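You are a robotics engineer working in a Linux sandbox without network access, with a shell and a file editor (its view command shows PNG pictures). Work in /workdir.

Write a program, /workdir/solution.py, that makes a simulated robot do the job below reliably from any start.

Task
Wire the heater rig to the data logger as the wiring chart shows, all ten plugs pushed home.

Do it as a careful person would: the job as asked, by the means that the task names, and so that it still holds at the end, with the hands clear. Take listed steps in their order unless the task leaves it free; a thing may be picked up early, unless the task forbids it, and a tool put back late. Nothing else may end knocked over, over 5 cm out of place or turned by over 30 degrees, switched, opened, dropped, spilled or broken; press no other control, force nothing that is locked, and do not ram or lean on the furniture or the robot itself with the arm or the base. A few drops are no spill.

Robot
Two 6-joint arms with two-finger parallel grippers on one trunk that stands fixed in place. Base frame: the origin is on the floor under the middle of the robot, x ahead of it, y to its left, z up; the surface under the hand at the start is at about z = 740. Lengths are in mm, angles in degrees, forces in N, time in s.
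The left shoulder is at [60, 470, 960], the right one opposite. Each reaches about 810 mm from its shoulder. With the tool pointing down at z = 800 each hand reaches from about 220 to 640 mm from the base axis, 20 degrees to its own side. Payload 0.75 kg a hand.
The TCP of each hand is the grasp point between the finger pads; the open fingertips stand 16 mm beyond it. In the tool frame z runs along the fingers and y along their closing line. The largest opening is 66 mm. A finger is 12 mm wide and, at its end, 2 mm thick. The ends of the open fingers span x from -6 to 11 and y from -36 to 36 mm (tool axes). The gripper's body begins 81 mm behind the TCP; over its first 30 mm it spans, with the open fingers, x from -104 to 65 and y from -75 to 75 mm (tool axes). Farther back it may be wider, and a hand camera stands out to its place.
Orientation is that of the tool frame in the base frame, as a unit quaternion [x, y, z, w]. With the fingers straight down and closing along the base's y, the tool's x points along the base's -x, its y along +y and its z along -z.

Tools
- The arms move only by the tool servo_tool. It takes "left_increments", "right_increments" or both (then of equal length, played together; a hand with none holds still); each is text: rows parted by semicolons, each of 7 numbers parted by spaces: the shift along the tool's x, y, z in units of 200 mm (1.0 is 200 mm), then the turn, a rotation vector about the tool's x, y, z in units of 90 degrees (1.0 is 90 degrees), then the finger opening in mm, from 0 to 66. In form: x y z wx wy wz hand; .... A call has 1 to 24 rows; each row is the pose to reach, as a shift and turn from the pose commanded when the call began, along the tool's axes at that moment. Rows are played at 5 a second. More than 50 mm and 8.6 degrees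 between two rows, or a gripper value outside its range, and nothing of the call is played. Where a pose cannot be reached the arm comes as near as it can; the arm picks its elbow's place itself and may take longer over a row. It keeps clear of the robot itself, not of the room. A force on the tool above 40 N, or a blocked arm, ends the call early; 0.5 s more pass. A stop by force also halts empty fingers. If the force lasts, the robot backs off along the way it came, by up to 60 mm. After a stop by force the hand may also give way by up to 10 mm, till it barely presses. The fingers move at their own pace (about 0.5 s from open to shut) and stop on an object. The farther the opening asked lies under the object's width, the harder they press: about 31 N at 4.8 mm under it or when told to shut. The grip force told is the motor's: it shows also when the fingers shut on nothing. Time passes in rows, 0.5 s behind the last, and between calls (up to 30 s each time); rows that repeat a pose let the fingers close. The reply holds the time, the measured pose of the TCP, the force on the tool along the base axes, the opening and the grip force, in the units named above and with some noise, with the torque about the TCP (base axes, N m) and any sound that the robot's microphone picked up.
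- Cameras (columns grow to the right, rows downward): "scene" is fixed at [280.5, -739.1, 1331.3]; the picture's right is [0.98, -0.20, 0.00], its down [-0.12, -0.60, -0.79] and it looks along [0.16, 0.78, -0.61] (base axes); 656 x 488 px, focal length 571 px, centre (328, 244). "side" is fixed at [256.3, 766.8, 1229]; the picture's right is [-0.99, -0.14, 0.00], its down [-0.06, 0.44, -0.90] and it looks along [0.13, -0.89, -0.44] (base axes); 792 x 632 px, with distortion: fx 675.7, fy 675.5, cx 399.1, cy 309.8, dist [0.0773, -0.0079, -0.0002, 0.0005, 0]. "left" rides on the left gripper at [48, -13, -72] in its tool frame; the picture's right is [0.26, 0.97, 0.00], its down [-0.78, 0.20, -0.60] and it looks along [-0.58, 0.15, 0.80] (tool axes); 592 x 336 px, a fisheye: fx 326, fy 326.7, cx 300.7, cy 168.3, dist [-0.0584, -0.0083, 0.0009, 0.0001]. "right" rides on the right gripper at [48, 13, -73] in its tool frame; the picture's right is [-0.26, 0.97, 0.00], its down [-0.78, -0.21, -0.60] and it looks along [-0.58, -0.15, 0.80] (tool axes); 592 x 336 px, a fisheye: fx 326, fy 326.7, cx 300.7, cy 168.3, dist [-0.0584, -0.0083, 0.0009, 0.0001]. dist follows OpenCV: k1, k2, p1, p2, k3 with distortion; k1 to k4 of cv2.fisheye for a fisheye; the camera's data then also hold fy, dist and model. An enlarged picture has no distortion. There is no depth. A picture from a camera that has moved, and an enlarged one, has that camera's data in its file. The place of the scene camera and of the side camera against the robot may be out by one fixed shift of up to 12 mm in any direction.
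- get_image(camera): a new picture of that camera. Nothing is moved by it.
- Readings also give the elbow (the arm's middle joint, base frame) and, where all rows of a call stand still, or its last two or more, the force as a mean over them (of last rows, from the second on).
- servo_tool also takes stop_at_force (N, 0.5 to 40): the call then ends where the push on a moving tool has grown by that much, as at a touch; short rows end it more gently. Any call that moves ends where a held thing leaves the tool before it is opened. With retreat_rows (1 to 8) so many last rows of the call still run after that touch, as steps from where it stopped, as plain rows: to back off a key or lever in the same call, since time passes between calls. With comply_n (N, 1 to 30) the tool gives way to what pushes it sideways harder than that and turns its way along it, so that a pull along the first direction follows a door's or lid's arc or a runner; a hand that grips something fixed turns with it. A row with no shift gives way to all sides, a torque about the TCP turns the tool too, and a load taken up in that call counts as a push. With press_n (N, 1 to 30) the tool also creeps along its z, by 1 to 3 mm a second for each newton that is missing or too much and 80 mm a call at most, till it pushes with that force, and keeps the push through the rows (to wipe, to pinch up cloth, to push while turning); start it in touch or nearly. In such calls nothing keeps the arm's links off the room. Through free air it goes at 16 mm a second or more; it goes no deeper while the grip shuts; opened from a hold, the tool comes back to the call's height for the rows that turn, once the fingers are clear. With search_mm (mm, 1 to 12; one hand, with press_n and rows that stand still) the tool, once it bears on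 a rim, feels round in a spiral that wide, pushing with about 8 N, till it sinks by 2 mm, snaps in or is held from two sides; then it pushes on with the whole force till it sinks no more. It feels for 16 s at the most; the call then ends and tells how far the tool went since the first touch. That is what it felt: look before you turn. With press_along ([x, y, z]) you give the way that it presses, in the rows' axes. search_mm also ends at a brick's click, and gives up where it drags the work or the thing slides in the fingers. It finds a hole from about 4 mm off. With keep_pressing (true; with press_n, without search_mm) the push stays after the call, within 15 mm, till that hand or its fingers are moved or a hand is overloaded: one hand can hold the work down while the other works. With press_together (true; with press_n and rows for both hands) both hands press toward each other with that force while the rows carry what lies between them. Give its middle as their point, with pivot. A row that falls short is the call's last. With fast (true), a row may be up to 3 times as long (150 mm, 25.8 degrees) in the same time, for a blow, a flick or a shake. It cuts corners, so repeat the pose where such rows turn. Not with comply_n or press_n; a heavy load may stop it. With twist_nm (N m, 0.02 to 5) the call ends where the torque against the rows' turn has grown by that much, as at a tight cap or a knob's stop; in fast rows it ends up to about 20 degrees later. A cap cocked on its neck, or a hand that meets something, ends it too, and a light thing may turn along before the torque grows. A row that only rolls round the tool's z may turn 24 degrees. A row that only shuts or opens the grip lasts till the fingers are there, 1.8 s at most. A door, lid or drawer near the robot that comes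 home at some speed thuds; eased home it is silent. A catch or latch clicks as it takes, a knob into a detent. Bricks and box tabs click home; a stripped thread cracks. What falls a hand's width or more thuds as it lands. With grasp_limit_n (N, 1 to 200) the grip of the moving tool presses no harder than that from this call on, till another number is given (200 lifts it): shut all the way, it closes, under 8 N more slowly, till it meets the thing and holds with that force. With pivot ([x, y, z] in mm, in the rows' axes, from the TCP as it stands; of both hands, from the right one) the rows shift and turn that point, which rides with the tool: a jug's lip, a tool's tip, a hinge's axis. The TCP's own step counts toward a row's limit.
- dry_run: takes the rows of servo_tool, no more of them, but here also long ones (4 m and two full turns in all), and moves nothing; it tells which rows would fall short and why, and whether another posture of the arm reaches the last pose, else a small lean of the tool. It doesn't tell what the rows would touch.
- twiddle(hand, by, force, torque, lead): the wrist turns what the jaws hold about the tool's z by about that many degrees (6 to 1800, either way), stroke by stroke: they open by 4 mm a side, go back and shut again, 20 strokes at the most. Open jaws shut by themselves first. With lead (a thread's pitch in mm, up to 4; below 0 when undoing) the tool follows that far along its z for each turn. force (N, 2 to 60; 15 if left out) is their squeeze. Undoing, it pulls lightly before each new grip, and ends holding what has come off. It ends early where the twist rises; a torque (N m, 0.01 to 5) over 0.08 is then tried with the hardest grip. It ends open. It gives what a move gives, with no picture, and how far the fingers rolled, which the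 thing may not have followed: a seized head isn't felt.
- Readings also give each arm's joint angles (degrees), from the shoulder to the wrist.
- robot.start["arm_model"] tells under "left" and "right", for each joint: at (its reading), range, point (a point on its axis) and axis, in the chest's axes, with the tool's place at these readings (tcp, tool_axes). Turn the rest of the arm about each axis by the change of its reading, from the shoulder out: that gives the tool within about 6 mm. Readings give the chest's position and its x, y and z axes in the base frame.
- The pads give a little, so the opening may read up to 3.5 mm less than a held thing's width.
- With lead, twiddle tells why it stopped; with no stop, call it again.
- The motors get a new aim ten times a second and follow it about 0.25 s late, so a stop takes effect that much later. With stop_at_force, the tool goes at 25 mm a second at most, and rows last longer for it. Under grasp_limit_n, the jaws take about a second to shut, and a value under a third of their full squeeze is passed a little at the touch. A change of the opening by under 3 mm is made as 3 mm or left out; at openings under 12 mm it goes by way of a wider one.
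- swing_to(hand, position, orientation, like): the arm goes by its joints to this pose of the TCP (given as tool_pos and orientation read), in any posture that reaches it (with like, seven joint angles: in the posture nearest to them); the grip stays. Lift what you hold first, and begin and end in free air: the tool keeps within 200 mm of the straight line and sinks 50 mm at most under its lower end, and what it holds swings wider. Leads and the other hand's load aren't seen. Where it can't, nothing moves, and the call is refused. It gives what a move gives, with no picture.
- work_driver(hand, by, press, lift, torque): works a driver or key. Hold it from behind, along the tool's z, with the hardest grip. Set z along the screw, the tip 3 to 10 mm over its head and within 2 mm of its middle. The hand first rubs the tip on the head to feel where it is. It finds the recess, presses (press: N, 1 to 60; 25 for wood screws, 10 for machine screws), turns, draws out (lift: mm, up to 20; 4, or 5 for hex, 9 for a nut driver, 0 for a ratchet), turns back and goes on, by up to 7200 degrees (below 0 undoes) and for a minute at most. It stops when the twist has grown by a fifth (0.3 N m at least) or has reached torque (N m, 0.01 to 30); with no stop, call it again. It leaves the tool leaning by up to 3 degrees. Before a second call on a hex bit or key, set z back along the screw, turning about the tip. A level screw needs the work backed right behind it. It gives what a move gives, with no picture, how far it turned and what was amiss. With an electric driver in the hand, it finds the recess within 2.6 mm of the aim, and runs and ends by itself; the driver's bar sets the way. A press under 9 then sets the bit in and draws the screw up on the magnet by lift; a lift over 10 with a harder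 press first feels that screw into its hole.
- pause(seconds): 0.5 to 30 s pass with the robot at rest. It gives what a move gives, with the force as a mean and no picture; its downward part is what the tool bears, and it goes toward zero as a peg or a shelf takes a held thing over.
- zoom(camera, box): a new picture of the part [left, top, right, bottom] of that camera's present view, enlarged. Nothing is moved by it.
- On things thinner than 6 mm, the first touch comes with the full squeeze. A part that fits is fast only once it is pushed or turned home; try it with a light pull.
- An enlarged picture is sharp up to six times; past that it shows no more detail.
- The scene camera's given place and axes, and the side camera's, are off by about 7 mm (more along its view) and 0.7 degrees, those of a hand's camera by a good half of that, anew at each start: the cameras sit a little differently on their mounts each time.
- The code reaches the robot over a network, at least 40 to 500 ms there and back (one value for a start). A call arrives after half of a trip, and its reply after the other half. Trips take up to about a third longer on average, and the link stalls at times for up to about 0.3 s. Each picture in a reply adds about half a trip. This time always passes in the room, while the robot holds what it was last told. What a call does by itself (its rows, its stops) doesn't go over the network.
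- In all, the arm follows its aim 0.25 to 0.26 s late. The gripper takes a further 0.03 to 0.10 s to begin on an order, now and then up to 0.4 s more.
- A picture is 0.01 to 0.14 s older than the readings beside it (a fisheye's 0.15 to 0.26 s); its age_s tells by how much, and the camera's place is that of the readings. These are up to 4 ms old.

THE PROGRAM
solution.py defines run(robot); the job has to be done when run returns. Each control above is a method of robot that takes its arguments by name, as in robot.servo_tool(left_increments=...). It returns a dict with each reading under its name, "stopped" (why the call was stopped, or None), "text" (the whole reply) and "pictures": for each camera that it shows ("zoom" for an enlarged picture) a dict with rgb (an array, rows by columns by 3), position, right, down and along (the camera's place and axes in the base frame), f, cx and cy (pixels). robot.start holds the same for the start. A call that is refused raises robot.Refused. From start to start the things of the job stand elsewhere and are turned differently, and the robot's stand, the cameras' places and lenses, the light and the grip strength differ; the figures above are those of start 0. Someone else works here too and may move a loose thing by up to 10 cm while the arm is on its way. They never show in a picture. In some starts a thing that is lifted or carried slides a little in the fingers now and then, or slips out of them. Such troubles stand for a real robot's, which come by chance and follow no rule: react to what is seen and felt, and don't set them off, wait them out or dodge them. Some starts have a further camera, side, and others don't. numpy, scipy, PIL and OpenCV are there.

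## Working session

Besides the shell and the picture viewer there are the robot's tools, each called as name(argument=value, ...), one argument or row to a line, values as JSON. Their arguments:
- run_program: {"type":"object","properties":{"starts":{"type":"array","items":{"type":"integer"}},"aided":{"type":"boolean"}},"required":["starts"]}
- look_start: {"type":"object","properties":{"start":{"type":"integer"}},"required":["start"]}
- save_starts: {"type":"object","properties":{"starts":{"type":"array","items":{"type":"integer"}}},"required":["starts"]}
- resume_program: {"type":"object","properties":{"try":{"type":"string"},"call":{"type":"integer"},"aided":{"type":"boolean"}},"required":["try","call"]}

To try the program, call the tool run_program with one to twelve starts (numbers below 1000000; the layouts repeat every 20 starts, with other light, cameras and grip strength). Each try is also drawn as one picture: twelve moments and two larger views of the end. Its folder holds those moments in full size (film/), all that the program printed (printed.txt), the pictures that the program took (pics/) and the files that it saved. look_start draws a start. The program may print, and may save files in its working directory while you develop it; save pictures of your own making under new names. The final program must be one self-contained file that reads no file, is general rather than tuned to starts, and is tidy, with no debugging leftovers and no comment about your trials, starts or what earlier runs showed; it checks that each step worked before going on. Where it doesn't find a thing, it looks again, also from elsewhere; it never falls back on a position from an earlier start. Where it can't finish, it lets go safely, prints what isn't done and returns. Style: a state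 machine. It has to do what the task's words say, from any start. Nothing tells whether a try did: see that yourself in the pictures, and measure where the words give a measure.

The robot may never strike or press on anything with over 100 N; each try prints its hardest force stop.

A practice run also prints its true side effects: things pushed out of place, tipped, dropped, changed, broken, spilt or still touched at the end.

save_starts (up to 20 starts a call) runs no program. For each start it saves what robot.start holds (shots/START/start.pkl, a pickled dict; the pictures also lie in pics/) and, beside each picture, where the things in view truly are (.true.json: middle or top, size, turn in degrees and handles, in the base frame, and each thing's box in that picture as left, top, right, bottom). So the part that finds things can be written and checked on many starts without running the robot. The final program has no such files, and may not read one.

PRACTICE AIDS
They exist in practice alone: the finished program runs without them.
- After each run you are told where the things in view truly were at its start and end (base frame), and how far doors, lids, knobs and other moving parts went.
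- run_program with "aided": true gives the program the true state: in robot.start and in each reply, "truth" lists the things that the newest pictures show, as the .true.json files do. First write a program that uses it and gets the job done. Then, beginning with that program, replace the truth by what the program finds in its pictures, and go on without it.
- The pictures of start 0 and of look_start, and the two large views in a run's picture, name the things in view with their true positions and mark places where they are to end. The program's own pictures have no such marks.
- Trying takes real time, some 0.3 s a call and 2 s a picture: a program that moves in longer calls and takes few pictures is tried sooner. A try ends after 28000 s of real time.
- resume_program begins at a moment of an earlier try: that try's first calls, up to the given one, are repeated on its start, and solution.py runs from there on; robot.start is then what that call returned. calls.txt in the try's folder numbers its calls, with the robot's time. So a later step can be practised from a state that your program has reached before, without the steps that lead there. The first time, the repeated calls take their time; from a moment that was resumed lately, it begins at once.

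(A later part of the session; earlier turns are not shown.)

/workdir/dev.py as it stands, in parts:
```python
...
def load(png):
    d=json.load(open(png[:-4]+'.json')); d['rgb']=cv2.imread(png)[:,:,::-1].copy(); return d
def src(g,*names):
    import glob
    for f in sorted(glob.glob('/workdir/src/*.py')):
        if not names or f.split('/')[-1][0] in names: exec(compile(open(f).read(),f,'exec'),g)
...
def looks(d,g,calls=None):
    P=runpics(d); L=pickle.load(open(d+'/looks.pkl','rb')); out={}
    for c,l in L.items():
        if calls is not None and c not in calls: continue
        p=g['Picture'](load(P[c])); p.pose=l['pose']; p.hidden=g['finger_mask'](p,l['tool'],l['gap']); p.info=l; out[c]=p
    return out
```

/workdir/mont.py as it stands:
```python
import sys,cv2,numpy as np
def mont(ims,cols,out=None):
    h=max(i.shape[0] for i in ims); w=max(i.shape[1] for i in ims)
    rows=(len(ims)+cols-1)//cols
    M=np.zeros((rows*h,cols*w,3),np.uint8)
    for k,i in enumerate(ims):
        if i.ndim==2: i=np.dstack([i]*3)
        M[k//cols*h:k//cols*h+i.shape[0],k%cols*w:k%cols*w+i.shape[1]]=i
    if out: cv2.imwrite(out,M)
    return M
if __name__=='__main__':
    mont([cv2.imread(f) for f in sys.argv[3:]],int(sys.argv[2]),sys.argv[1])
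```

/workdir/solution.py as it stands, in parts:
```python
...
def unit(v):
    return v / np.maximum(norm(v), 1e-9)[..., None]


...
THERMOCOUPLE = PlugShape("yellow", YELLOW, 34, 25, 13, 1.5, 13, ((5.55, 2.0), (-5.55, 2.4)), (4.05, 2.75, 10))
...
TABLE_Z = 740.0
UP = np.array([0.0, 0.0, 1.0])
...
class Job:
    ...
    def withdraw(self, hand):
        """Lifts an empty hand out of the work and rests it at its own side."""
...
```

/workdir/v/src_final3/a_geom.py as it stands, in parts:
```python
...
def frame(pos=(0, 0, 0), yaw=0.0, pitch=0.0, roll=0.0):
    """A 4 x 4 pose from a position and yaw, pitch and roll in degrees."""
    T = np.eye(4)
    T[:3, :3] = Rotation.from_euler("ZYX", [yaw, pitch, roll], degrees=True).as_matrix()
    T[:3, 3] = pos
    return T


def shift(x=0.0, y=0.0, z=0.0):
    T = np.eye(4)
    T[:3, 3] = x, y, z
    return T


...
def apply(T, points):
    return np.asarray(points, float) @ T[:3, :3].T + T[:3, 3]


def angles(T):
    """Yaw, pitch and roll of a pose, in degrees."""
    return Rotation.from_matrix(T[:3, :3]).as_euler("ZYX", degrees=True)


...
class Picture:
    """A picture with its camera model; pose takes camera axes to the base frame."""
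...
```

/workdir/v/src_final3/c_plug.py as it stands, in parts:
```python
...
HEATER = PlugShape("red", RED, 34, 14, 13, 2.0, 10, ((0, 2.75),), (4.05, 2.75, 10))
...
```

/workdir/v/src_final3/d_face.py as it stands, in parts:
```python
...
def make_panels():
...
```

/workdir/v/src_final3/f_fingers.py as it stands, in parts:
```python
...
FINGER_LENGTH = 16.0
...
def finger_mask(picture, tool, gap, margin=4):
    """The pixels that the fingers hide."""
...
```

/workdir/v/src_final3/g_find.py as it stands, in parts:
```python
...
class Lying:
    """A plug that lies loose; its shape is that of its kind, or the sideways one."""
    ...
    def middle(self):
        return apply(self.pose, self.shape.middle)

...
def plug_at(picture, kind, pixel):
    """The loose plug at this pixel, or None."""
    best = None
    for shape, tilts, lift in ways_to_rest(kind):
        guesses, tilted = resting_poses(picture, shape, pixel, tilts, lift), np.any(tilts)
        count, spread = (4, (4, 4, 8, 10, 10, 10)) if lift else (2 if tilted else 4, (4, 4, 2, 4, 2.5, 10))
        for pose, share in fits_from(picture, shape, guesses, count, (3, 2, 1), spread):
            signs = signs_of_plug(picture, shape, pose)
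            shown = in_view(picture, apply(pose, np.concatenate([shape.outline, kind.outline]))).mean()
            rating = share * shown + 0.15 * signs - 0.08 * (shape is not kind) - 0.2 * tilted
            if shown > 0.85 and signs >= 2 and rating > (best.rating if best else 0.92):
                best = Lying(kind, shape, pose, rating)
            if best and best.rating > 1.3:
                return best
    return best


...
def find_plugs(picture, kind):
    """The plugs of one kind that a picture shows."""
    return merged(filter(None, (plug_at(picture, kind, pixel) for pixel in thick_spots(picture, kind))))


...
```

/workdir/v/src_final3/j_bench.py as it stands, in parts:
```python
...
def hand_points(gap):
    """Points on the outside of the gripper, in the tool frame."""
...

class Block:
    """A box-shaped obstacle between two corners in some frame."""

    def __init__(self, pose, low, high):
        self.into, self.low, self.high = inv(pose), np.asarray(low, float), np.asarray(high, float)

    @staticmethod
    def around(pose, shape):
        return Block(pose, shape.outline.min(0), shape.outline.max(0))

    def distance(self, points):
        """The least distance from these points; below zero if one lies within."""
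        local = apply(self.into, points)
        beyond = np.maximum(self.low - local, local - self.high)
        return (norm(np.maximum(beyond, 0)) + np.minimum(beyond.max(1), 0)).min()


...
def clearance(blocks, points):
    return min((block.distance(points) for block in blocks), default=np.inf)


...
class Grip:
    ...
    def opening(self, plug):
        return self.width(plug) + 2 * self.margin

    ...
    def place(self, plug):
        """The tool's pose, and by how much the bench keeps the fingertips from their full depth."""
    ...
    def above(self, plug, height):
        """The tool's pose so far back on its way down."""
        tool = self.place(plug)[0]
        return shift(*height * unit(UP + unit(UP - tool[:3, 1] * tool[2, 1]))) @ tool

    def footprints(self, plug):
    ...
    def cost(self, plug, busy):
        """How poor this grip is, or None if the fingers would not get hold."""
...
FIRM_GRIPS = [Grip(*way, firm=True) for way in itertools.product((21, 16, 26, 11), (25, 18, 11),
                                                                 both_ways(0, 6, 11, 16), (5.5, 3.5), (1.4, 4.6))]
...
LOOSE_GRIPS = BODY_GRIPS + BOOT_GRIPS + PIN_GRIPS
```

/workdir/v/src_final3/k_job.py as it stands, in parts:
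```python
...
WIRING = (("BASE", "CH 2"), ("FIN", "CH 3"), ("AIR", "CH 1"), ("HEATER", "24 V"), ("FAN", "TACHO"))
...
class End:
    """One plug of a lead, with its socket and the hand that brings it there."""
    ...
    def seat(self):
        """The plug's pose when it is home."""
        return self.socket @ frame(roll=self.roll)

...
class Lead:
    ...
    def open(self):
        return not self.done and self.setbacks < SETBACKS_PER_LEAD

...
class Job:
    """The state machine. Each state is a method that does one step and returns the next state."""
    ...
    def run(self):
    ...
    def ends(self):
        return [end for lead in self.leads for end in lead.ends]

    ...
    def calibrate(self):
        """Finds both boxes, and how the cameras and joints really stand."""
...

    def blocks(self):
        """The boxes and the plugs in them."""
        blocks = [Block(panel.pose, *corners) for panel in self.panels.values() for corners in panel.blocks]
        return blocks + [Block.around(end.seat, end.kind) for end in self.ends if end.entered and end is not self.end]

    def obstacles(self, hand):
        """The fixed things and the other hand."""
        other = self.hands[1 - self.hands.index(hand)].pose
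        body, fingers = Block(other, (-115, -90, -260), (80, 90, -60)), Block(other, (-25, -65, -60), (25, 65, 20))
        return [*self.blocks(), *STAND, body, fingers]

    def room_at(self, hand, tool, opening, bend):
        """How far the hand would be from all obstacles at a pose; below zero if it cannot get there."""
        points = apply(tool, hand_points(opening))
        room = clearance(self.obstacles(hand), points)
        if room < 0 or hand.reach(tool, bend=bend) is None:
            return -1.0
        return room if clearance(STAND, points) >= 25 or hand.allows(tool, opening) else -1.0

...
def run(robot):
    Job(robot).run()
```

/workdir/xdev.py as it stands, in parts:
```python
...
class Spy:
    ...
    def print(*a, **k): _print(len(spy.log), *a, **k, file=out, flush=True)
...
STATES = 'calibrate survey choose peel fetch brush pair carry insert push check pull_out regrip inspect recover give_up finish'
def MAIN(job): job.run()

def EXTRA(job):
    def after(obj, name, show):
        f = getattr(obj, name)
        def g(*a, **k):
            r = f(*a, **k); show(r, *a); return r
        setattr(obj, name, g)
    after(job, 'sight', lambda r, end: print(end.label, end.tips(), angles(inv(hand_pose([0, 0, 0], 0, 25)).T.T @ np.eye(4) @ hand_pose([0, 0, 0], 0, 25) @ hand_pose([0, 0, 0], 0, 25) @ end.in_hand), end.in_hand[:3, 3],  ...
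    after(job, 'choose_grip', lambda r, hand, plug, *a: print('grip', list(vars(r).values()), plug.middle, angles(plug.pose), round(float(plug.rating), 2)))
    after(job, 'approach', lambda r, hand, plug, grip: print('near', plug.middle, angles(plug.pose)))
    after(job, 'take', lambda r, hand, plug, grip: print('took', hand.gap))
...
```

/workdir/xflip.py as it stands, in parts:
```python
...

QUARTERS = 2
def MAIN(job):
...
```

resume_program(
  try="037_start241",
  call=327,
)

```text
start 241: the program ran to its end; ended at 597 s after 5 calls; force stops 1, the hardest at 40 N; side effects: wr lead4 a is still touched; picture: runs/038_start241/film.png
truly, at the start (base frame, mm): thermocouple lead middle [268.0, -32.0, 742.0]; thermocouple plug middle [265.0, 218.0, 746.0], turned 1.0 degrees; thermocouple plug middle [271.0, -281.0, 746.0], turned -179.0 degrees; thermocouple lead middle [332.0, -119.0, 743.0]; thermocouple plug middle [322.0, 130.0, 746.0], turned 0.0 degrees; thermocouple plug middle [376.0, -363.0, 746.0], turned -164.0 degrees; thermocouple lead middle [368.0, -16.0, 742.0]; thermocouple plug middle [382.0, 232.0, 746.0], turned -3.0 degrees; thermocouple plug middle [403.0, -258.0, 746.0], turned -157.0 degrees; heater lead middle [349.0, -209.0, 743.0]; heater plug middle [385.0, 30.0, 746.0], turned 3.0 degrees; heater plug middle [305.0, -451.0, 746.0], turned 171.0 degrees; fan lead middle [461.0, 6.0, 742.0]; fan plug middle [480.0, 255.0, 746.0], turned -4.0 degrees; fan plug middle [444.0, -243.0, 746.0], turned 176.0 degrees; wiring chart middle [696.0, -136.0, 906.0], turned -91.0 degrees
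truly, at the end (base frame, mm): thermocouple lead middle [268.0, -32.0, 742.0]; thermocouple plug middle [265.0, 218.0, 746.0], turned 1.0 degrees; thermocouple plug middle [271.0, -281.0, 746.0], turned -179.0 degrees; thermocouple lead middle [330.0, -119.0, 744.0]; thermocouple plug middle [322.0, 130.0, 746.0], turned 0.0 degrees; thermocouple plug middle [375.0, -363.0, 747.0], turned -164.0 degrees; thermocouple lead middle [378.0, -16.0, 753.0]; thermocouple plug middle [472.0, 160.0, 776.0], turned -90.0 degrees; thermocouple plug middle [472.0, -175.0, 776.0], turned -90.0 degrees; heater lead middle [380.0, -223.0, 750.0]; heater plug middle [424.0, -12.0, 747.0], turned 43.0 degrees; heater plug middle [305.0, -451.0, 746.0], turned 171.0 degrees; fan lead middle [408.0, -100.0, 752.0]; fan plug middle [473.0, -21.0, 775.0], turned -89.0 degrees; fan plug middle [473.0, -265.0, 776.0], turned -90.0 degrees; wiring chart middle [696.0, -136.0, 906.0], turned -91.0 degrees
taken


clock: 595.8
left_tool_pos: [432.5, -19.2, 790.1]
left_orientation: [0.496, 0.857, -0.063, 0.122]
left_wrist_force: [-5.4, 4.0, 15.6]
left_torque: [0.29, 0.08, 0.04]
left_finger_gap: 21.8
left_finger_force: 0.1
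left_joint angles: [52.3, 54.6, 0.0, 55.4, 1.7, 54.4, -8.7]
left_elbow: [230.9, 249.0, 1085.0]
right_tool_pos: [318.9, -330.5, 977.0]
right_orientation: [0.242, 0.969, 0.016, -0.044]
right_wrist_force: [-1.1, 0.6, 1.6]
right_torque: [0.0, -0.03, -0.07]
right_finger_gap: 65.9
right_finger_force: 0.1
right_joint angles: [25.1, -8.0, 0.0, 115.4, 4.9, 75.5, 51.7]
right_elbow: [74.7, -463.0, 1265.0]
left joints allow a turn about the tool's z of: [160.0, -180.0]
chest position: [-0.4, 0.2, 959.8]
chest axes: [[1.0, 0.0, 0.0005], [0.0, 1.0, -0.0002], [-0.0005, 0.0002, 1.0]]
stops so far: 3, the hardest at 40 N
```

```bash
cd /workdir && cp v/final_037.py solution.py; cat runs/038_start241/printed.txt; python - <<'E'
import cv2,numpy as np,glob
ims=[cv2.resize(cv2.imread(f),(650,650)) for f in glob.glob('runs/038_start241/s*e.png')]
cv2.imwrite('v/a.png',np.hstack(ims))
E
grep -n "blocks" src/d_face.py; sed -n '/^def make_panels/,$p' src/d_face.py
```

```text
taken


clock: 595.8
left_tool_pos: [432.5, -19.2, 790.1]
left_orientation: [0.496, 0.857, -0.063, 0.122]
left_wrist_force: [-5.4, 4.0, 15.6]
left_torque: [0.29, 0.08, 0.04]
left_finger_gap: 21.8
left_finger_force: 0.1
left_joint angles: [52.3, 54.6, 0.0, 55.4, 1.7, 54.4, -8.7]
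left_elbow: [230.9, 249.0, 1085.0]
right_tool_pos: [318.9, -330.5, 977.0]
right_orientation: [0.242, 0.969, 0.016, -0.044]
right_wrist_force: [-1.1, 0.6, 1.6]
right_torque: [0.0, -0.03, -0.07]
right_finger_gap: 65.9
right_finger_force: 0.1
right_joint angles: [25.1, -8.0, 0.0, 115.4, 4.9, 75.5, 51.7]
right_elbow: [74.7, -463.0, 1265.0]
left joints allow a turn about the tool's z of: [160.0, -180.0]
chest position: [-0.4, 0.2, 959.8]
chest axes: [[1.0, 0.0, 0.0005], [0.0, 1.0, -0.0002], [-0.0005, 0.0002, 1.0]]
stops so far: 3, the hardest at 40 N
29:    def __init__(self, name, sockets, blocks):
31:        self.blocks = np.array(blocks, float)
def make_panels():
    case = [((0, -120, -40), (110, 120, 46)), ((4, -130, -40), (110, 130, -32))]
    heat_sink = [((10, 35, 40), (90, 115, 100))]
    rig = Panel("heater rig", {"BASE": THERMOCOUPLE, "FIN": THERMOCOUPLE, "AIR": THERMOCOUPLE,
                               "HEATER": HEATER, "FAN": FAN}, case + heat_sink)
    logger = Panel("data logger", {"CH 1": THERMOCOUPLE, "CH 2": THERMOCOUPLE, "CH 3": THERMOCOUPLE,
                                   "TACHO": FAN, "24 V": HEATER}, case)
    return rig, logger
```

View /workdir/v/a.png

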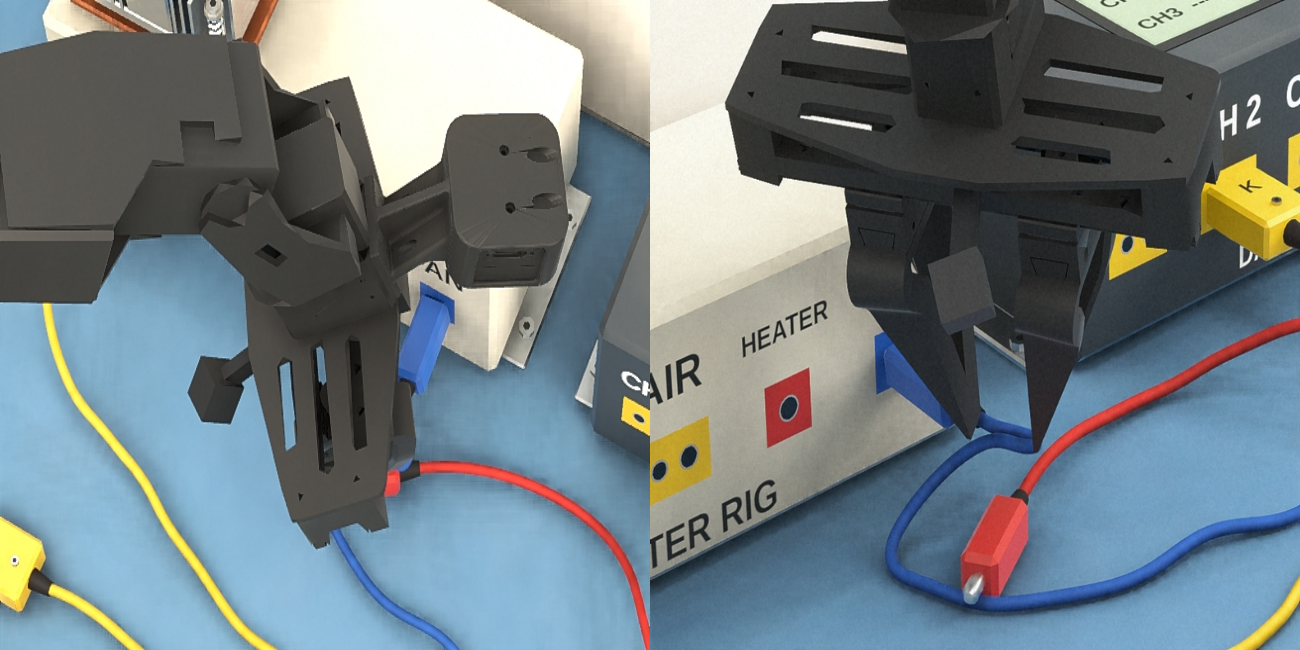

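```bash
cd /workdir && export OMP_NUM_THREADS=1 OPENBLAS_NUM_THREADS=1 && cat > t80.py <<'E'
from dev import *
import sys,time
g={}; src(g); globals().update(g)
class R:
    start=pickle.load(open('shots/1/start.pkl','rb')); Refused=Exception
job=Job(R()); rig,logger=make_panels()
rig.pose=frame([488,70,776]); logger.pose=frame([488,-220,776])
job.panels=dict(zip(job.hands,(rig,logger)))
job.leads=[Lead([End(h,p,next(l for l in pair if l in p.labels)) for h,p in job.panels.items()]) for pair in WIRING]
for l in (job.leads[0],job.leads[4]):
    for e in l.ends: e.entered=e.home=True
job.lead=job.leads[3]; job.end=end=job.lead.ends[0]; hand=end.hand
print(job.leads[4].ends[0].seat[:3,3])
pose=frame([424,-12,747],133)@shift(12)
plug=Lying(HEATER,HEATER,pose)
def dense(gap):
    P=[]
    for side in (1,-1):
        for back in np.arange(0,76,2.):
            f=min(back,57)
            P+=[(x,side*y,FINGER_LENGTH-back) for x in np.linspace(-1.8-.2*f,8.2+.2*f,9) for y in np.linspace(gap/2,gap/2+1.8+.46*f,6)]
    return np.array(P)
rows=[]
for grip in FIRM_GRIPS+LOOSE_GRIPS:
    if grip.cost(plug,lambda p:np.zeros(len(np.reshape(p,(-1,3))))) is None: continue
    tool,op=grip.place(plug)[0],grip.opening(plug)
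    room=job.room_at(hand,tool,op,25)
    way=min(clearance(job.blocks(),apply(grip.above(plug,h),hand_points(op))) for h in (0,9,18,27,36))
    true=min(clearance(job.blocks(),apply(grip.above(plug,h),dense(op))) for h in range(0,46,3))
    rows.append((grip.firm,grip.along,grip.tilt,grip.lean,grip.turn,room,way,true))
A=np.array(rows,float)
ok=A[:,5]>=2*A[:,0]
print('accepted',ok.sum(),'of which truly touching',(ok&(A[:,7]<0)).sum(), 'firm accepted',(ok&(A[:,0]>0)).sum())
ok2=ok&(A[:,6]>=2*A[:,0])
print('with way',ok2.sum(),'touching',(ok2&(A[:,7]<0)).sum(),'firm',(ok2&(A[:,0]>0)).sum(),'worst',A[ok2,7].min())
print(np.unique(A[ok&(A[:,0]>0)].round(0),axis=0)[:40])
print('truly clear',(ok&(A[:,7]>2)).sum())
E
python t80.py
```

```text
[488. -20. 776.]
accepted 40 of which truly touching 8 firm accepted 0
with way 32 touching 0 firm 0 worst 4.541718833464125
[]
truly clear 32
```

```bash
cd /workdir && export OMP_NUM_THREADS=1 OPENBLAS_NUM_THREADS=1 && python - <<'E'
def sub(p, old, new):
    s = open(p).read(); assert s.count(old) == 1, (p, old, s.count(old)); open(p, 'w').write(s.replace(old, new))
K, J = 'src/k_job.py', 'src/j_bench.py'
sub(J, '''        tool = self.place(plug)[0]
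        return shift(*height * unit(UP + unit(UP - tool[:3, 1] * tool[2, 1]))) @ tool
''', '''        return raised(self.place(plug)[0], height)
''')
sub(J, '''class Block:
''', '''def raised(tool, height):
    """A tool's pose so far up a way midway between the upright and the plane of its pads."""
    return shift(*height * unit(UP + unit(UP - tool[:3, 1] * tool[2, 1]))) @ tool


class Block:
''')
sub(K, '''    def blocks(self):
        """The boxes and the plugs in them."""
        blocks = [Block(panel.pose, *corners) for panel in self.panels.values() for corners in panel.blocks]
        return blocks + [Block.around(end.seat, end.kind) for end in self.ends if end.entered and end is not self.end]
''', '''    def seated(self):
        """The plugs in the sockets, but for the one that is being worked on."""
        return [Block.around(end.seat, end.kind) for end in self.ends if end.entered and end is not self.end]

    def blocks(self):
        """The boxes and the plugs in them."""
        boxes = [Block(panel.pose, *corners) for panel in self.panels.values() for corners in panel.blocks]
        return boxes + self.seated()
''')
sub(K, '''        """How far the hand would be from all obstacles at a pose; below zero if it cannot get there."""
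        points = apply(tool, hand_points(opening))
        room = clearance(self.obstacles(hand), points)
''', '''        """How far the hand stays from all obstacles as it comes down to a pose; below zero if it cannot get there."""
        points, *way = (apply(raised(tool, height), hand_points(opening)) for height in range(0, 40, 9))
        room = min(clearance(self.obstacles(hand), points), clearance(self.seated(), np.concatenate(way)))
''')
s=open('/workdir/xflip.py').read()
head=s[:s.index('QUARTERS')]
open('/workdir/xboot.py','w').write(head+'''
def MAIN(job):
    job.calibrate()
    for lead in (job.leads[0], job.leads[4]):
        for e in lead.ends: e.entered = e.home = True; e.plug = Lying(e.kind, e.kind, e.seat); e.pushes = 1
    job.calibrate = job.survey
    for other in job.leads[1:3]: other.setbacks = 99
    job.leads[3].setbacks = 4
    job.inspect = job.finish
    job.run()
''')
E
python t80.py; cat src/*.py xdev.py xboot.py > solution.py; python -c "import solution"
```

```text
[488. -20. 776.]
accepted 32 of which truly touching 0 firm accepted 0
with way 32 touching 0 firm 0 worst 4.541718833464125
[]
truly clear 32
```

resume_program(
  try="037_start241",
  call=247,
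)

```text
start 241: the program ran to its end; ended at 488 s after 28 calls; force stops 0; side effects: none; picture: runs/039_start241/film.png
truly, at the start (base frame, mm): thermocouple lead middle [268.0, -32.0, 742.0]; thermocouple plug middle [265.0, 218.0, 746.0], turned 1.0 degrees; thermocouple plug middle [271.0, -281.0, 746.0], turned -179.0 degrees; thermocouple lead middle [332.0, -119.0, 743.0]; thermocouple plug middle [322.0, 130.0, 746.0], turned 0.0 degrees; thermocouple plug middle [376.0, -363.0, 746.0], turned -164.0 degrees; thermocouple lead middle [368.0, -16.0, 742.0]; thermocouple plug middle [382.0, 232.0, 746.0], turned -3.0 degrees; thermocouple plug middle [403.0, -258.0, 746.0], turned -157.0 degrees; heater lead middle [349.0, -209.0, 743.0]; heater plug middle [385.0, 30.0, 746.0], turned 3.0 degrees; heater plug middle [305.0, -451.0, 746.0], turned 171.0 degrees; fan lead middle [461.0, 6.0, 742.0]; fan plug middle [480.0, 255.0, 746.0], turned -4.0 degrees; fan plug middle [444.0, -243.0, 746.0], turned 176.0 degrees; wiring chart middle [696.0, -136.0, 906.0], turned -91.0 degrees
truly, at the end (base frame, mm): thermocouple lead middle [268.0, -32.0, 742.0]; thermocouple plug middle [265.0, 218.0, 746.0], turned 1.0 degrees; thermocouple plug middle [271.0, -281.0, 746.0], turned -179.0 degrees; thermocouple lead middle [332.0, -119.0, 743.0]; thermocouple plug middle [322.0, 130.0, 746.0], turned 0.0 degrees; thermocouple plug middle [376.0, -363.0, 746.0], turned -164.0 degrees; thermocouple lead middle [379.0, -18.0, 753.0]; thermocouple plug middle [472.0, 160.0, 776.0], turned -90.0 degrees; thermocouple plug middle [472.0, -175.0, 776.0], turned -90.0 degrees; heater lead middle [355.0, -211.0, 744.0]; heater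 plug middle [386.0, 24.0, 746.0], turned 11.0 degrees; heater plug middle [305.0, -451.0, 746.0], turned 171.0 degrees; fan lead middle [407.0, -93.0, 755.0]; fan plug middle [473.0, -20.0, 776.0], turned -90.0 degrees; fan plug middle [473.0, -265.0, 776.0], turned -90.0 degrees; wiring chart middle [696.0, -136.0, 906.0], turned -91.0 degrees
CRASH
home 0 setbacks 0 real s 36
```

```bash
cd /workdir && cut -c1-190 runs/039_start241/trace.txt | grep -v "^[0-9]* \(24 V\|HEATER\) \[" | head -120
```

```text
0 == calibrate 0 1 
26 Traceback (most recent call last):
  File "solution.py", line 2253, in run
    try: MAIN(job)
         ~~~~^^^^^
  File "solution.py", line 2302, in MAIN
    job.calibrate()
    ~~~~~~~~~~~~~^^
  File "solution.py", line 2246, in g
    r = f()
  File "solution.py", line 1437, in calibrate
    self.find_panels()
    ~~~~~~~~~~~~~~~~^^
  File "solution.py", line 1811, in find_panels
    raise Trouble("the boxes were not found")
<run_path>.Trouble: the boxes were not found
```

```bash
cd /workdir && python - <<'E'
s=open('/workdir/xflip.py').read()
head=s[:s.index('QUARTERS')]
open('/workdir/xdump.py','w').write(head+'''
class P(pickle.Pickler):
    def persistent_id(s, o):
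        for n in ('THERMOCOUPLE', 'HEATER', 'FAN'):
            if o is globals()[n]: return n
        if isinstance(o, type) and globals().get(o.__name__) is o and o.__module__ == Job.__module__: return o.__name__
def MAIN(job):
    job.calibrate()
    with open('cal.pkl', 'wb') as f: P(f).dump(([(h.offsets, h.camera) for h in job.hands], list(job.panels.values())))
''')
E
cat src/i_calib.py | grep -n "hand\.[a-z_]* *=" ; cat src/*.py xdev.py xdump.py > solution.py
```

```text
25:        hand.camera = inv(fingers) @ picture.pose
75:        hand.offsets = offsets[hand]
```

resume_program(
  try="037_start241",
  call=1,
)

```text
start 241: the program ran to its end; ended at 74 s after 38 calls; force stops 0; side effects: none; picture: runs/040_start241/film.png
truly, at the start (base frame, mm): thermocouple lead middle [268.0, -32.0, 742.0]; thermocouple plug middle [265.0, 218.0, 746.0], turned 1.0 degrees; thermocouple plug middle [271.0, -281.0, 746.0], turned -179.0 degrees; thermocouple lead middle [332.0, -119.0, 743.0]; thermocouple plug middle [322.0, 130.0, 746.0], turned 0.0 degrees; thermocouple plug middle [376.0, -363.0, 746.0], turned -164.0 degrees; thermocouple lead middle [368.0, -16.0, 742.0]; thermocouple plug middle [382.0, 232.0, 746.0], turned -3.0 degrees; thermocouple plug middle [403.0, -258.0, 746.0], turned -157.0 degrees; heater lead middle [349.0, -209.0, 743.0]; heater plug middle [385.0, 30.0, 746.0], turned 3.0 degrees; heater plug middle [305.0, -451.0, 746.0], turned 171.0 degrees; fan lead middle [461.0, 6.0, 742.0]; fan plug middle [480.0, 255.0, 746.0], turned -4.0 degrees; fan plug middle [444.0, -243.0, 746.0], turned 176.0 degrees; wiring chart middle [696.0, -136.0, 906.0], turned -91.0 degrees
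truly, at the end (base frame, mm): thermocouple lead middle [268.0, -32.0, 742.0]; thermocouple plug middle [265.0, 218.0, 746.0], turned 1.0 degrees; thermocouple plug middle [271.0, -281.0, 746.0], turned -179.0 degrees; thermocouple lead middle [332.0, -119.0, 743.0]; thermocouple plug middle [322.0, 130.0, 746.0], turned 0.0 degrees; thermocouple plug middle [376.0, -363.0, 746.0], turned -164.0 degrees; thermocouple lead middle [368.0, -16.0, 742.0]; thermocouple plug middle [382.0, 232.0, 746.0], turned -3.0 degrees; thermocouple plug middle [403.0, -258.0, 746.0], turned -157.0 degrees; heater lead middle [349.0, -209.0, 743.0]; heater plug middle [385.0, 30.0, 746.0], turned 3.0 degrees; heater plug middle [305.0, -451.0, 746.0], turned 171.0 degrees; fan lead middle [461.0, 6.0, 742.0]; fan plug middle [480.0, 255.0, 746.0], turned -4.0 degrees; fan plug middle [444.0, -243.0, 746.0], turned 176.0 degrees; wiring chart middle [696.0, -136.0, 906.0], turned -91.0 degrees
home 0 setbacks 0 real s 55
```

```bash
cd /workdir && ls -la runs/040_start241/cal.pkl && python - <<'E'
import base64
s=open('/workdir/xflip.py').read()
head=s[:s.index('QUARTERS')]
open('/workdir/xboot.py','w').write(head+'CAL=%r\n'%base64.b64encode(open('runs/040_start241/cal.pkl','rb').read())+'''
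import base64, io
class U(pickle.Unpickler):
    def persistent_load(s, n): return globals()[n]
def MAIN(job):
    hands, panels = U(io.BytesIO(base64.b64decode(CAL))).load()
    for h, (o, c) in zip(job.hands, hands): h.offsets, h.camera = o, c
    job.panels = dict(zip(job.hands, panels))
    job.leads = [Lead([End(hand, panel, next(l for l in pair if l in panel.labels)) for hand, panel in job.panels.items()]) for pair in WIRING]
    for h in job.hands: job.withdraw(h)
    for lead in (job.leads[0], job.leads[4]):
        for e in lead.ends: e.entered = e.home = True; e.plug = Lying(e.kind, e.kind, e.seat); e.pushes = 1
    job.calibrate = job.survey
    for other in job.leads[1:3]: other.setbacks = 99
    job.leads[3].setbacks = 4
    job.inspect = job.finish
    job.run()
''')
E
cat src/*.py xdev.py xboot.py > solution.py; python -c "import solution"
```

```text
-rw-r--r-- 1 agent agent 148226 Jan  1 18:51 runs/040_start241/cal.pkl
```

resume_program(
  try="037_start241",
  call=247,
)

```text
start 241: the program ran to its end; ended at 586 s after 91 calls; force stops 0; side effects: none; picture: runs/041_start241/film.png
truly, at the start (base frame, mm): thermocouple lead middle [268.0, -32.0, 742.0]; thermocouple plug middle [265.0, 218.0, 746.0], turned 1.0 degrees; thermocouple plug middle [271.0, -281.0, 746.0], turned -179.0 degrees; thermocouple lead middle [332.0, -119.0, 743.0]; thermocouple plug middle [322.0, 130.0, 746.0], turned 0.0 degrees; thermocouple plug middle [376.0, -363.0, 746.0], turned -164.0 degrees; thermocouple lead middle [368.0, -16.0, 742.0]; thermocouple plug middle [382.0, 232.0, 746.0], turned -3.0 degrees; thermocouple plug middle [403.0, -258.0, 746.0], turned -157.0 degrees; heater lead middle [349.0, -209.0, 743.0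]; heater plug middle [385.0, 30.0, 746.0], turned 3.0 degrees; heater plug middle [305.0, -451.0, 746.0], turned 171.0 degrees; fan lead middle [461.0, 6.0, 742.0]; fan plug middle [480.0, 255.0, 746.0], turned -4.0 degrees; fan plug middle [444.0, -243.0, 746.0], turned 176.0 degrees; wiring chart middle [696.0, -136.0, 906.0], turned -91.0 degrees
truly, at the end (base frame, mm): thermocouple lead middle [268.0, -32.0, 742.0]; thermocouple plug middle [265.0, 218.0, 746.0], turned 1.0 degrees; thermocouple plug middle [271.0, -281.0, 746.0], turned -179.0 degrees; thermocouple lead middle [341.0, -117.0, 743.0]; thermocouple plug middle [322.0, 130.0, 746.0], turned 0.0 degrees; thermocouple plug middle [376.0, -363.0, 746.0], turned -171.0 degrees; thermocouple lead middle [378.0, -16.0, 753.0]; thermocouple plug middle [472.0, 160.0, 776.0], turned -90.0 degrees; thermocouple plug middle [472.0, -175.0, 776.0], turned -90.0 degrees; heater lead middle [377.0, -153.0, 756.0]; heater plug middle [471.0, 25.0, 776.0], turned -90.0 degrees; heater plug middle [470.0, -310.0, 777.0], turned -90.0 degrees; fan lead middle [415.0, -95.0, 755.0]; fan plug middle [473.0, -20.0, 776.0], turned -90.0 degrees; fan plug middle [473.0, -265.0, 776.0], turned -90.0 degrees; wiring chart middle [696.0, -136.0, 906.0], turned -91.0 degrees
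home 6 setbacks 0 real s 200
```

```bash
cd /workdir && cut -c1-190 runs/041_start241/trace.txt | grep -v "^[0-9]* \(24 V\|HEATER\) \[" | head -120
```

```text
2 == survey 1 0 
12   loose [('y', 270, 215, 749, 93, 1.33), ('y', 327, 128, 749, 91, 1.33), ('r', 390, 24, 746, 103, 1.33)]
12   loose [('y', 384, -361, 748, -74, 1.4), ('y', 278, -282, 750, -88, 1.39), ('r', 313, -452, 745, -99, 1.27)]
12 == choose 29 10 
12 connecting HEATER to 24 V
12 == fetch 29 10 HEATER
14 == brush 33 10 HEATER
18 == fetch 46 10 HEATER
20 grip [21, 11, 0, 0, 5.5, 1.4, True, False, False] [389.3  28.1 747. ] [100.    0.7   1.2] 1.45
23 near [390.   28.  745.9] [100.    0.1   0.7]
26 took 12.9
28 == pair 60 11 24 V
30 == fetch 65 11 24 V
32 grip [21, 25, 0, 0, 5.5, 1.4, True, False, False] [ 313.6 -451.3  746.6] [-98.    0.6  -3.3] 1.43
35 near [ 313.3 -451.9  744.7] [-98.4  -0.3  -2.5]
38 took 12.9
40 == carry 81 12 24 V
42 == insert 97 12 HEATER
55 == push 131 12 HEATER
56   ! heard: snap
58   ! stopped in row 7 (left hand): the arm was blocked; the commanded pose is now the measured one
60 HEATER: snapped home
64 == carry 153 13 24 V
65 == insert 157 13 24 V
78 == push 182 13 24 V
79   ! heard: snap
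83 24 V: snapped home
87 == survey 199 14 24 V
87   loose [('y', 270, 215, 749, 93, 1.33), ('y', 327, 128, 749, 91, 1.33)]
87   loose [('y', 384, -361, 748, -74, 1.4), ('y', 278, -282, 750, -88, 1.39)]
87 == finish 199 14 24 V
87 not connected: FIN to CH 3, AIR to CH 1
```

resume_program(
  try="037_start241",
  call=283,
)

```text
start 241: the program ran to its end; ended at 772 s after 140 calls; force stops 0; side effects: none; picture: runs/042_start241/film.png
truly, at the start (base frame, mm): thermocouple lead middle [268.0, -32.0, 742.0]; thermocouple plug middle [265.0, 218.0, 746.0], turned 1.0 degrees; thermocouple plug middle [271.0, -281.0, 746.0], turned -179.0 degrees; thermocouple lead middle [332.0, -119.0, 743.0]; thermocouple plug middle [322.0, 130.0, 746.0], turned 0.0 degrees; thermocouple plug middle [376.0, -363.0, 746.0], turned -164.0 degrees; thermocouple lead middle [368.0, -16.0, 742.0]; thermocouple plug middle [382.0, 232.0, 746.0], turned -3.0 degrees; thermocouple plug middle [403.0, -258.0, 746.0], turned -157.0 degrees; heater lead middle [349.0, -209.0, 743.0]; heater plug middle [385.0, 30.0, 746.0], turned 3.0 degrees; heater plug middle [305.0, -451.0, 746.0], turned 171.0 degrees; fan lead middle [461.0, 6.0, 742.0]; fan plug middle [480.0, 255.0, 746.0], turned -4.0 degrees; fan plug middle [444.0, -243.0, 746.0], turned 176.0 degrees; wiring chart middle [696.0, -136.0, 906.0], turned -91.0 degrees
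truly, at the end (base frame, mm): thermocouple lead middle [268.0, -32.0, 742.0]; thermocouple plug middle [265.0, 218.0, 746.0], turned 1.0 degrees; thermocouple plug middle [271.0, -281.0, 746.0], turned -179.0 degrees; thermocouple lead middle [341.0, -117.0, 743.0]; thermocouple plug middle [322.0, 130.0, 746.0], turned 0.0 degrees; thermocouple plug middle [376.0, -363.0, 746.0], turned -172.0 degrees; thermocouple lead middle [378.0, -16.0, 753.0]; thermocouple plug middle [472.0, 160.0, 776.0], turned -90.0 degrees; thermocouple plug middle [472.0, -175.0, 776.0], turned -90.0 degrees; heater lead middle [377.0, -153.0, 756.0]; heater plug middle [471.0, 25.0, 776.0], turned -90.0 degrees; heater plug middle [470.0, -310.0, 777.0], turned -91.0 degrees; fan lead middle [407.0, -102.0, 754.0]; fan plug middle [473.0, -20.0, 777.0], turned -89.0 degrees; fan plug middle [473.0, -265.0, 776.0], turned -90.0 degrees; wiring chart middle [696.0, -136.0, 906.0], turned -91.0 degrees
home 6 setbacks 1 real s 296
```

```bash
cd /workdir && cut -c1-190 runs/042_start241/trace.txt | grep -v "^[0-9]* \(24 V\|HEATER\) \[" | head -120
```

```text
2 == survey 1 1 
12   loose [('y', 327, 128, 748, 90, 1.35), ('y', 270, 216, 749, 93, 1.35), ('r', 426, -18, 731, 123, 1.16)]
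12   loose [('y', 382, -361, 747, -72, 1.38), ('y', 278, -282, 750, -88, 1.36), ('r', 313, -452, 745, -99, 1.31)]
12 == choose 26 9 
12 connecting HEATER to 24 V
12 == fetch 26 9 HEATER
14 == brush 29 10 HEATER
20 == fetch 43 10 HEATER
22 == brush 47 11 HEATER
28 == fetch 58 12 HEATER
30 == brush 62 13 HEATER
34   ! stopped in row 7 (left hand): the force on the tool changed by as much as was asked; the commanded pose now lies on the row's line, as far along as the tool got
34 brush: stopped in row 7 (left hand): the force on the tool changed by as much as was asked; the commanded pose now lies on the row's line, as far along as the tool got
34 == recover 73 13 HEATER
36 back_out options 30.0 [False, False, False, False] [ 0. -0.  1.] [np.float64(4.2), np.float64(2.0), np.float64(2.1), np.float64(2.0), np.float64(2.1)]
40 == fetch 87 13 HEATER
42 grip [8, 15, 0, 180, 4.0, 4.6, False, False, False] [430.5 -19.4 744.5] [125.1   0.3   2.1] 1.04
42 spot [410.7  74.5 748.5] [65.1  0.   0. ]
50 near [436.1 -25.7 740.2] [124.8  -1.3   1. ]
55 took 11.9
61 == fetch 137 15 HEATER
64 grip [21, 25, 0, 0, 5.5, 1.4, True, False, False] [403.3  65.4 746.8] [72.4  0.9  2.9] 1.4
67 near [404.1  65.2 745.9] [72.3 -0.1  0.5]
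70 took 12.9
72 == pair 154 16 24 V
74 == fetch 159 16 24 V
76 grip [21, 25, 0, 0, 5.5, 1.4, True, False, False] [ 309.8 -421.7  747.1] [-102.1    1.    -2.8] 1.42
81 near [ 308.9 -422.8  744.3] [-102.6   -0.7   -3.4]
85 took 12.9
87 == carry 179 17 24 V
89 == insert 193 17 HEATER
102 == push 225 17 HEATER
105   ! heard: snap
105   ! stopped in row 7 (left hand): the arm was blocked; the commanded pose is now the measured one
107   ! stopped in row 6 (left hand): the arm was blocked; the commanded pose is now the measured one
109 HEATER: snapped home
113 == carry 251 18 24 V
114 == insert 255 18 24 V
127 == push 279 18 24 V
128   ! heard: snap
132 24 V: snapped home
136 == survey 295 19 24 V
136   loose [('y', 327, 128, 748, 90, 1.35), ('y', 270, 216, 749, 93, 1.35)]
136   loose [('y', 382, -361, 747, -72, 1.38), ('y', 278, -282, 750, -88, 1.36)]
136 == finish 295 19 24 V
136 not connected: FIN to CH 3, AIR to CH 1
```

```bash
cd /workdir && export OMP_NUM_THREADS=1 OPENBLAS_NUM_THREADS=1 && python - <<'E'
def sub(p, old, new):
    s = open(p).read(); assert s.count(old) == 1, (p, old, s.count(old)); open(p, 'w').write(s.replace(old, new))
G = 'src/g_find.py'
sub(G, '''            if shown > 0.85 and signs >= 2 and rating > (best.rating if best else 0.92):
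''', '''            sunken = lift and apply(pose, shape.outline)[:, 2].min() < TABLE_Z - 3
            if shown > 0.85 and signs >= 2 and not sunken and rating > (best.rating if best else 0.92):
''')
E
cat > t81.py <<'E'
from dev import *
g={}; src(g); globals().update(g)
for d,calls,kind in (('runs/035_start225',[300,308,322,339,384,407,588,591,593],THERMOCOUPLE),('runs/042_start241',[4,6,8,14,22,30,42],HEATER)):
    for c,p in looks(d,g,calls).items():
        print(d[5:],c,[(q.middle.round().tolist(),round(float(q.rating),2)) for q in find_plugs(p,kind) if q.middle[0]>390 and q.middle[2]<770])
E
python t81.py; cat src/*.py > solution.py; rm -rf v/src_final4; cp -r src v/src_final4; python -c "import solution"; awk 'length>120' solution.py; md5sum solution.py; tail -3 solution.py
```

```text
035_start225 300 [([426.0, -211.0, 757.0], 1.18)]
035_start225 308 [([425.0, -210.0, 756.0], 1.17)]
035_start225 322 [([426.0, -209.0, 756.0], 1.17)]
035_start225 339 [([426.0, -209.0, 756.0], 1.17)]
035_start225 384 [([426.0, -207.0, 757.0], 1.19)]
035_start225 407 [([427.0, -206.0, 757.0], 1.17)]
035_start225 588 [([425.0, -193.0, 757.0], 1.17)]
035_start225 591 [([417.0, -165.0, 757.0], 1.2)]
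035_start225 593 [([416.0, -164.0, 759.0], 1.19)]
1f7d8924c8af1d0affdf81f9d4e24709  solution.py

def run(robot):
    Job(robot).run()Traceback (most recent call last):
  File "/workdir/t81.py", line 4, in <module>
    for c,p in looks(d,g,calls).items():
               ~~~~~^^^^^^^^^^^
  File "/workdir/dev.py", line 50, in looks
    p=g['Picture'](load(P[c])); p.pose=l['pose']; p.hidden=g['finger_mask'](p,l['tool'],l['gap']); p.info=l; out[c]=p
                        ~^^^
KeyError: 6
```

```bash
cd /workdir && export OMP_NUM_THREADS=1 OPENBLAS_NUM_THREADS=1 && cat > t81.py <<'E'
from dev import *
g={}; src(g); globals().update(g)
d='runs/042_start241'; L=pickle.load(open(d+'/looks.pkl','rb'))
F=[p for p in sorted(glob.glob(d+'/pics/*.png'),key=lambda p:int(p.split('/')[-1].split('_')[0])) if 'zoom' in p]
print(len(L),len(F))
F=F[-len(L):]
for (c,l),f in zip(L.items(),F):
    if c>42 or l['hand']!='left': continue
    p=Picture(load(f)); p.pose=l['pose']; p.hidden=finger_mask(p,l['tool'],l['gap'])
    print(c,[(q.middle.round().tolist(),np.round(angles(q.pose)).tolist(),round(float(q.rating),2)) for q in find_plugs(p,HEATER)])
E
python t81.py
```

```text
36 36
4 [([427.0, -11.0, 748.0], [127.0, 15.0, 23.0], 1.0)]
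6 []
14 [([427.0, -12.0, 743.0], [123.0, -1.0, 2.0], 1.13)]
22 [([433.0, -15.0, 745.0], [123.0, -0.0, 1.0], 0.98)]
30 [([432.0, -15.0, 744.0], [122.0, -0.0, 3.0], 1.18)]
42 [([431.0, -19.0, 744.0], [125.0, 0.0, 2.0], 1.04)]
```

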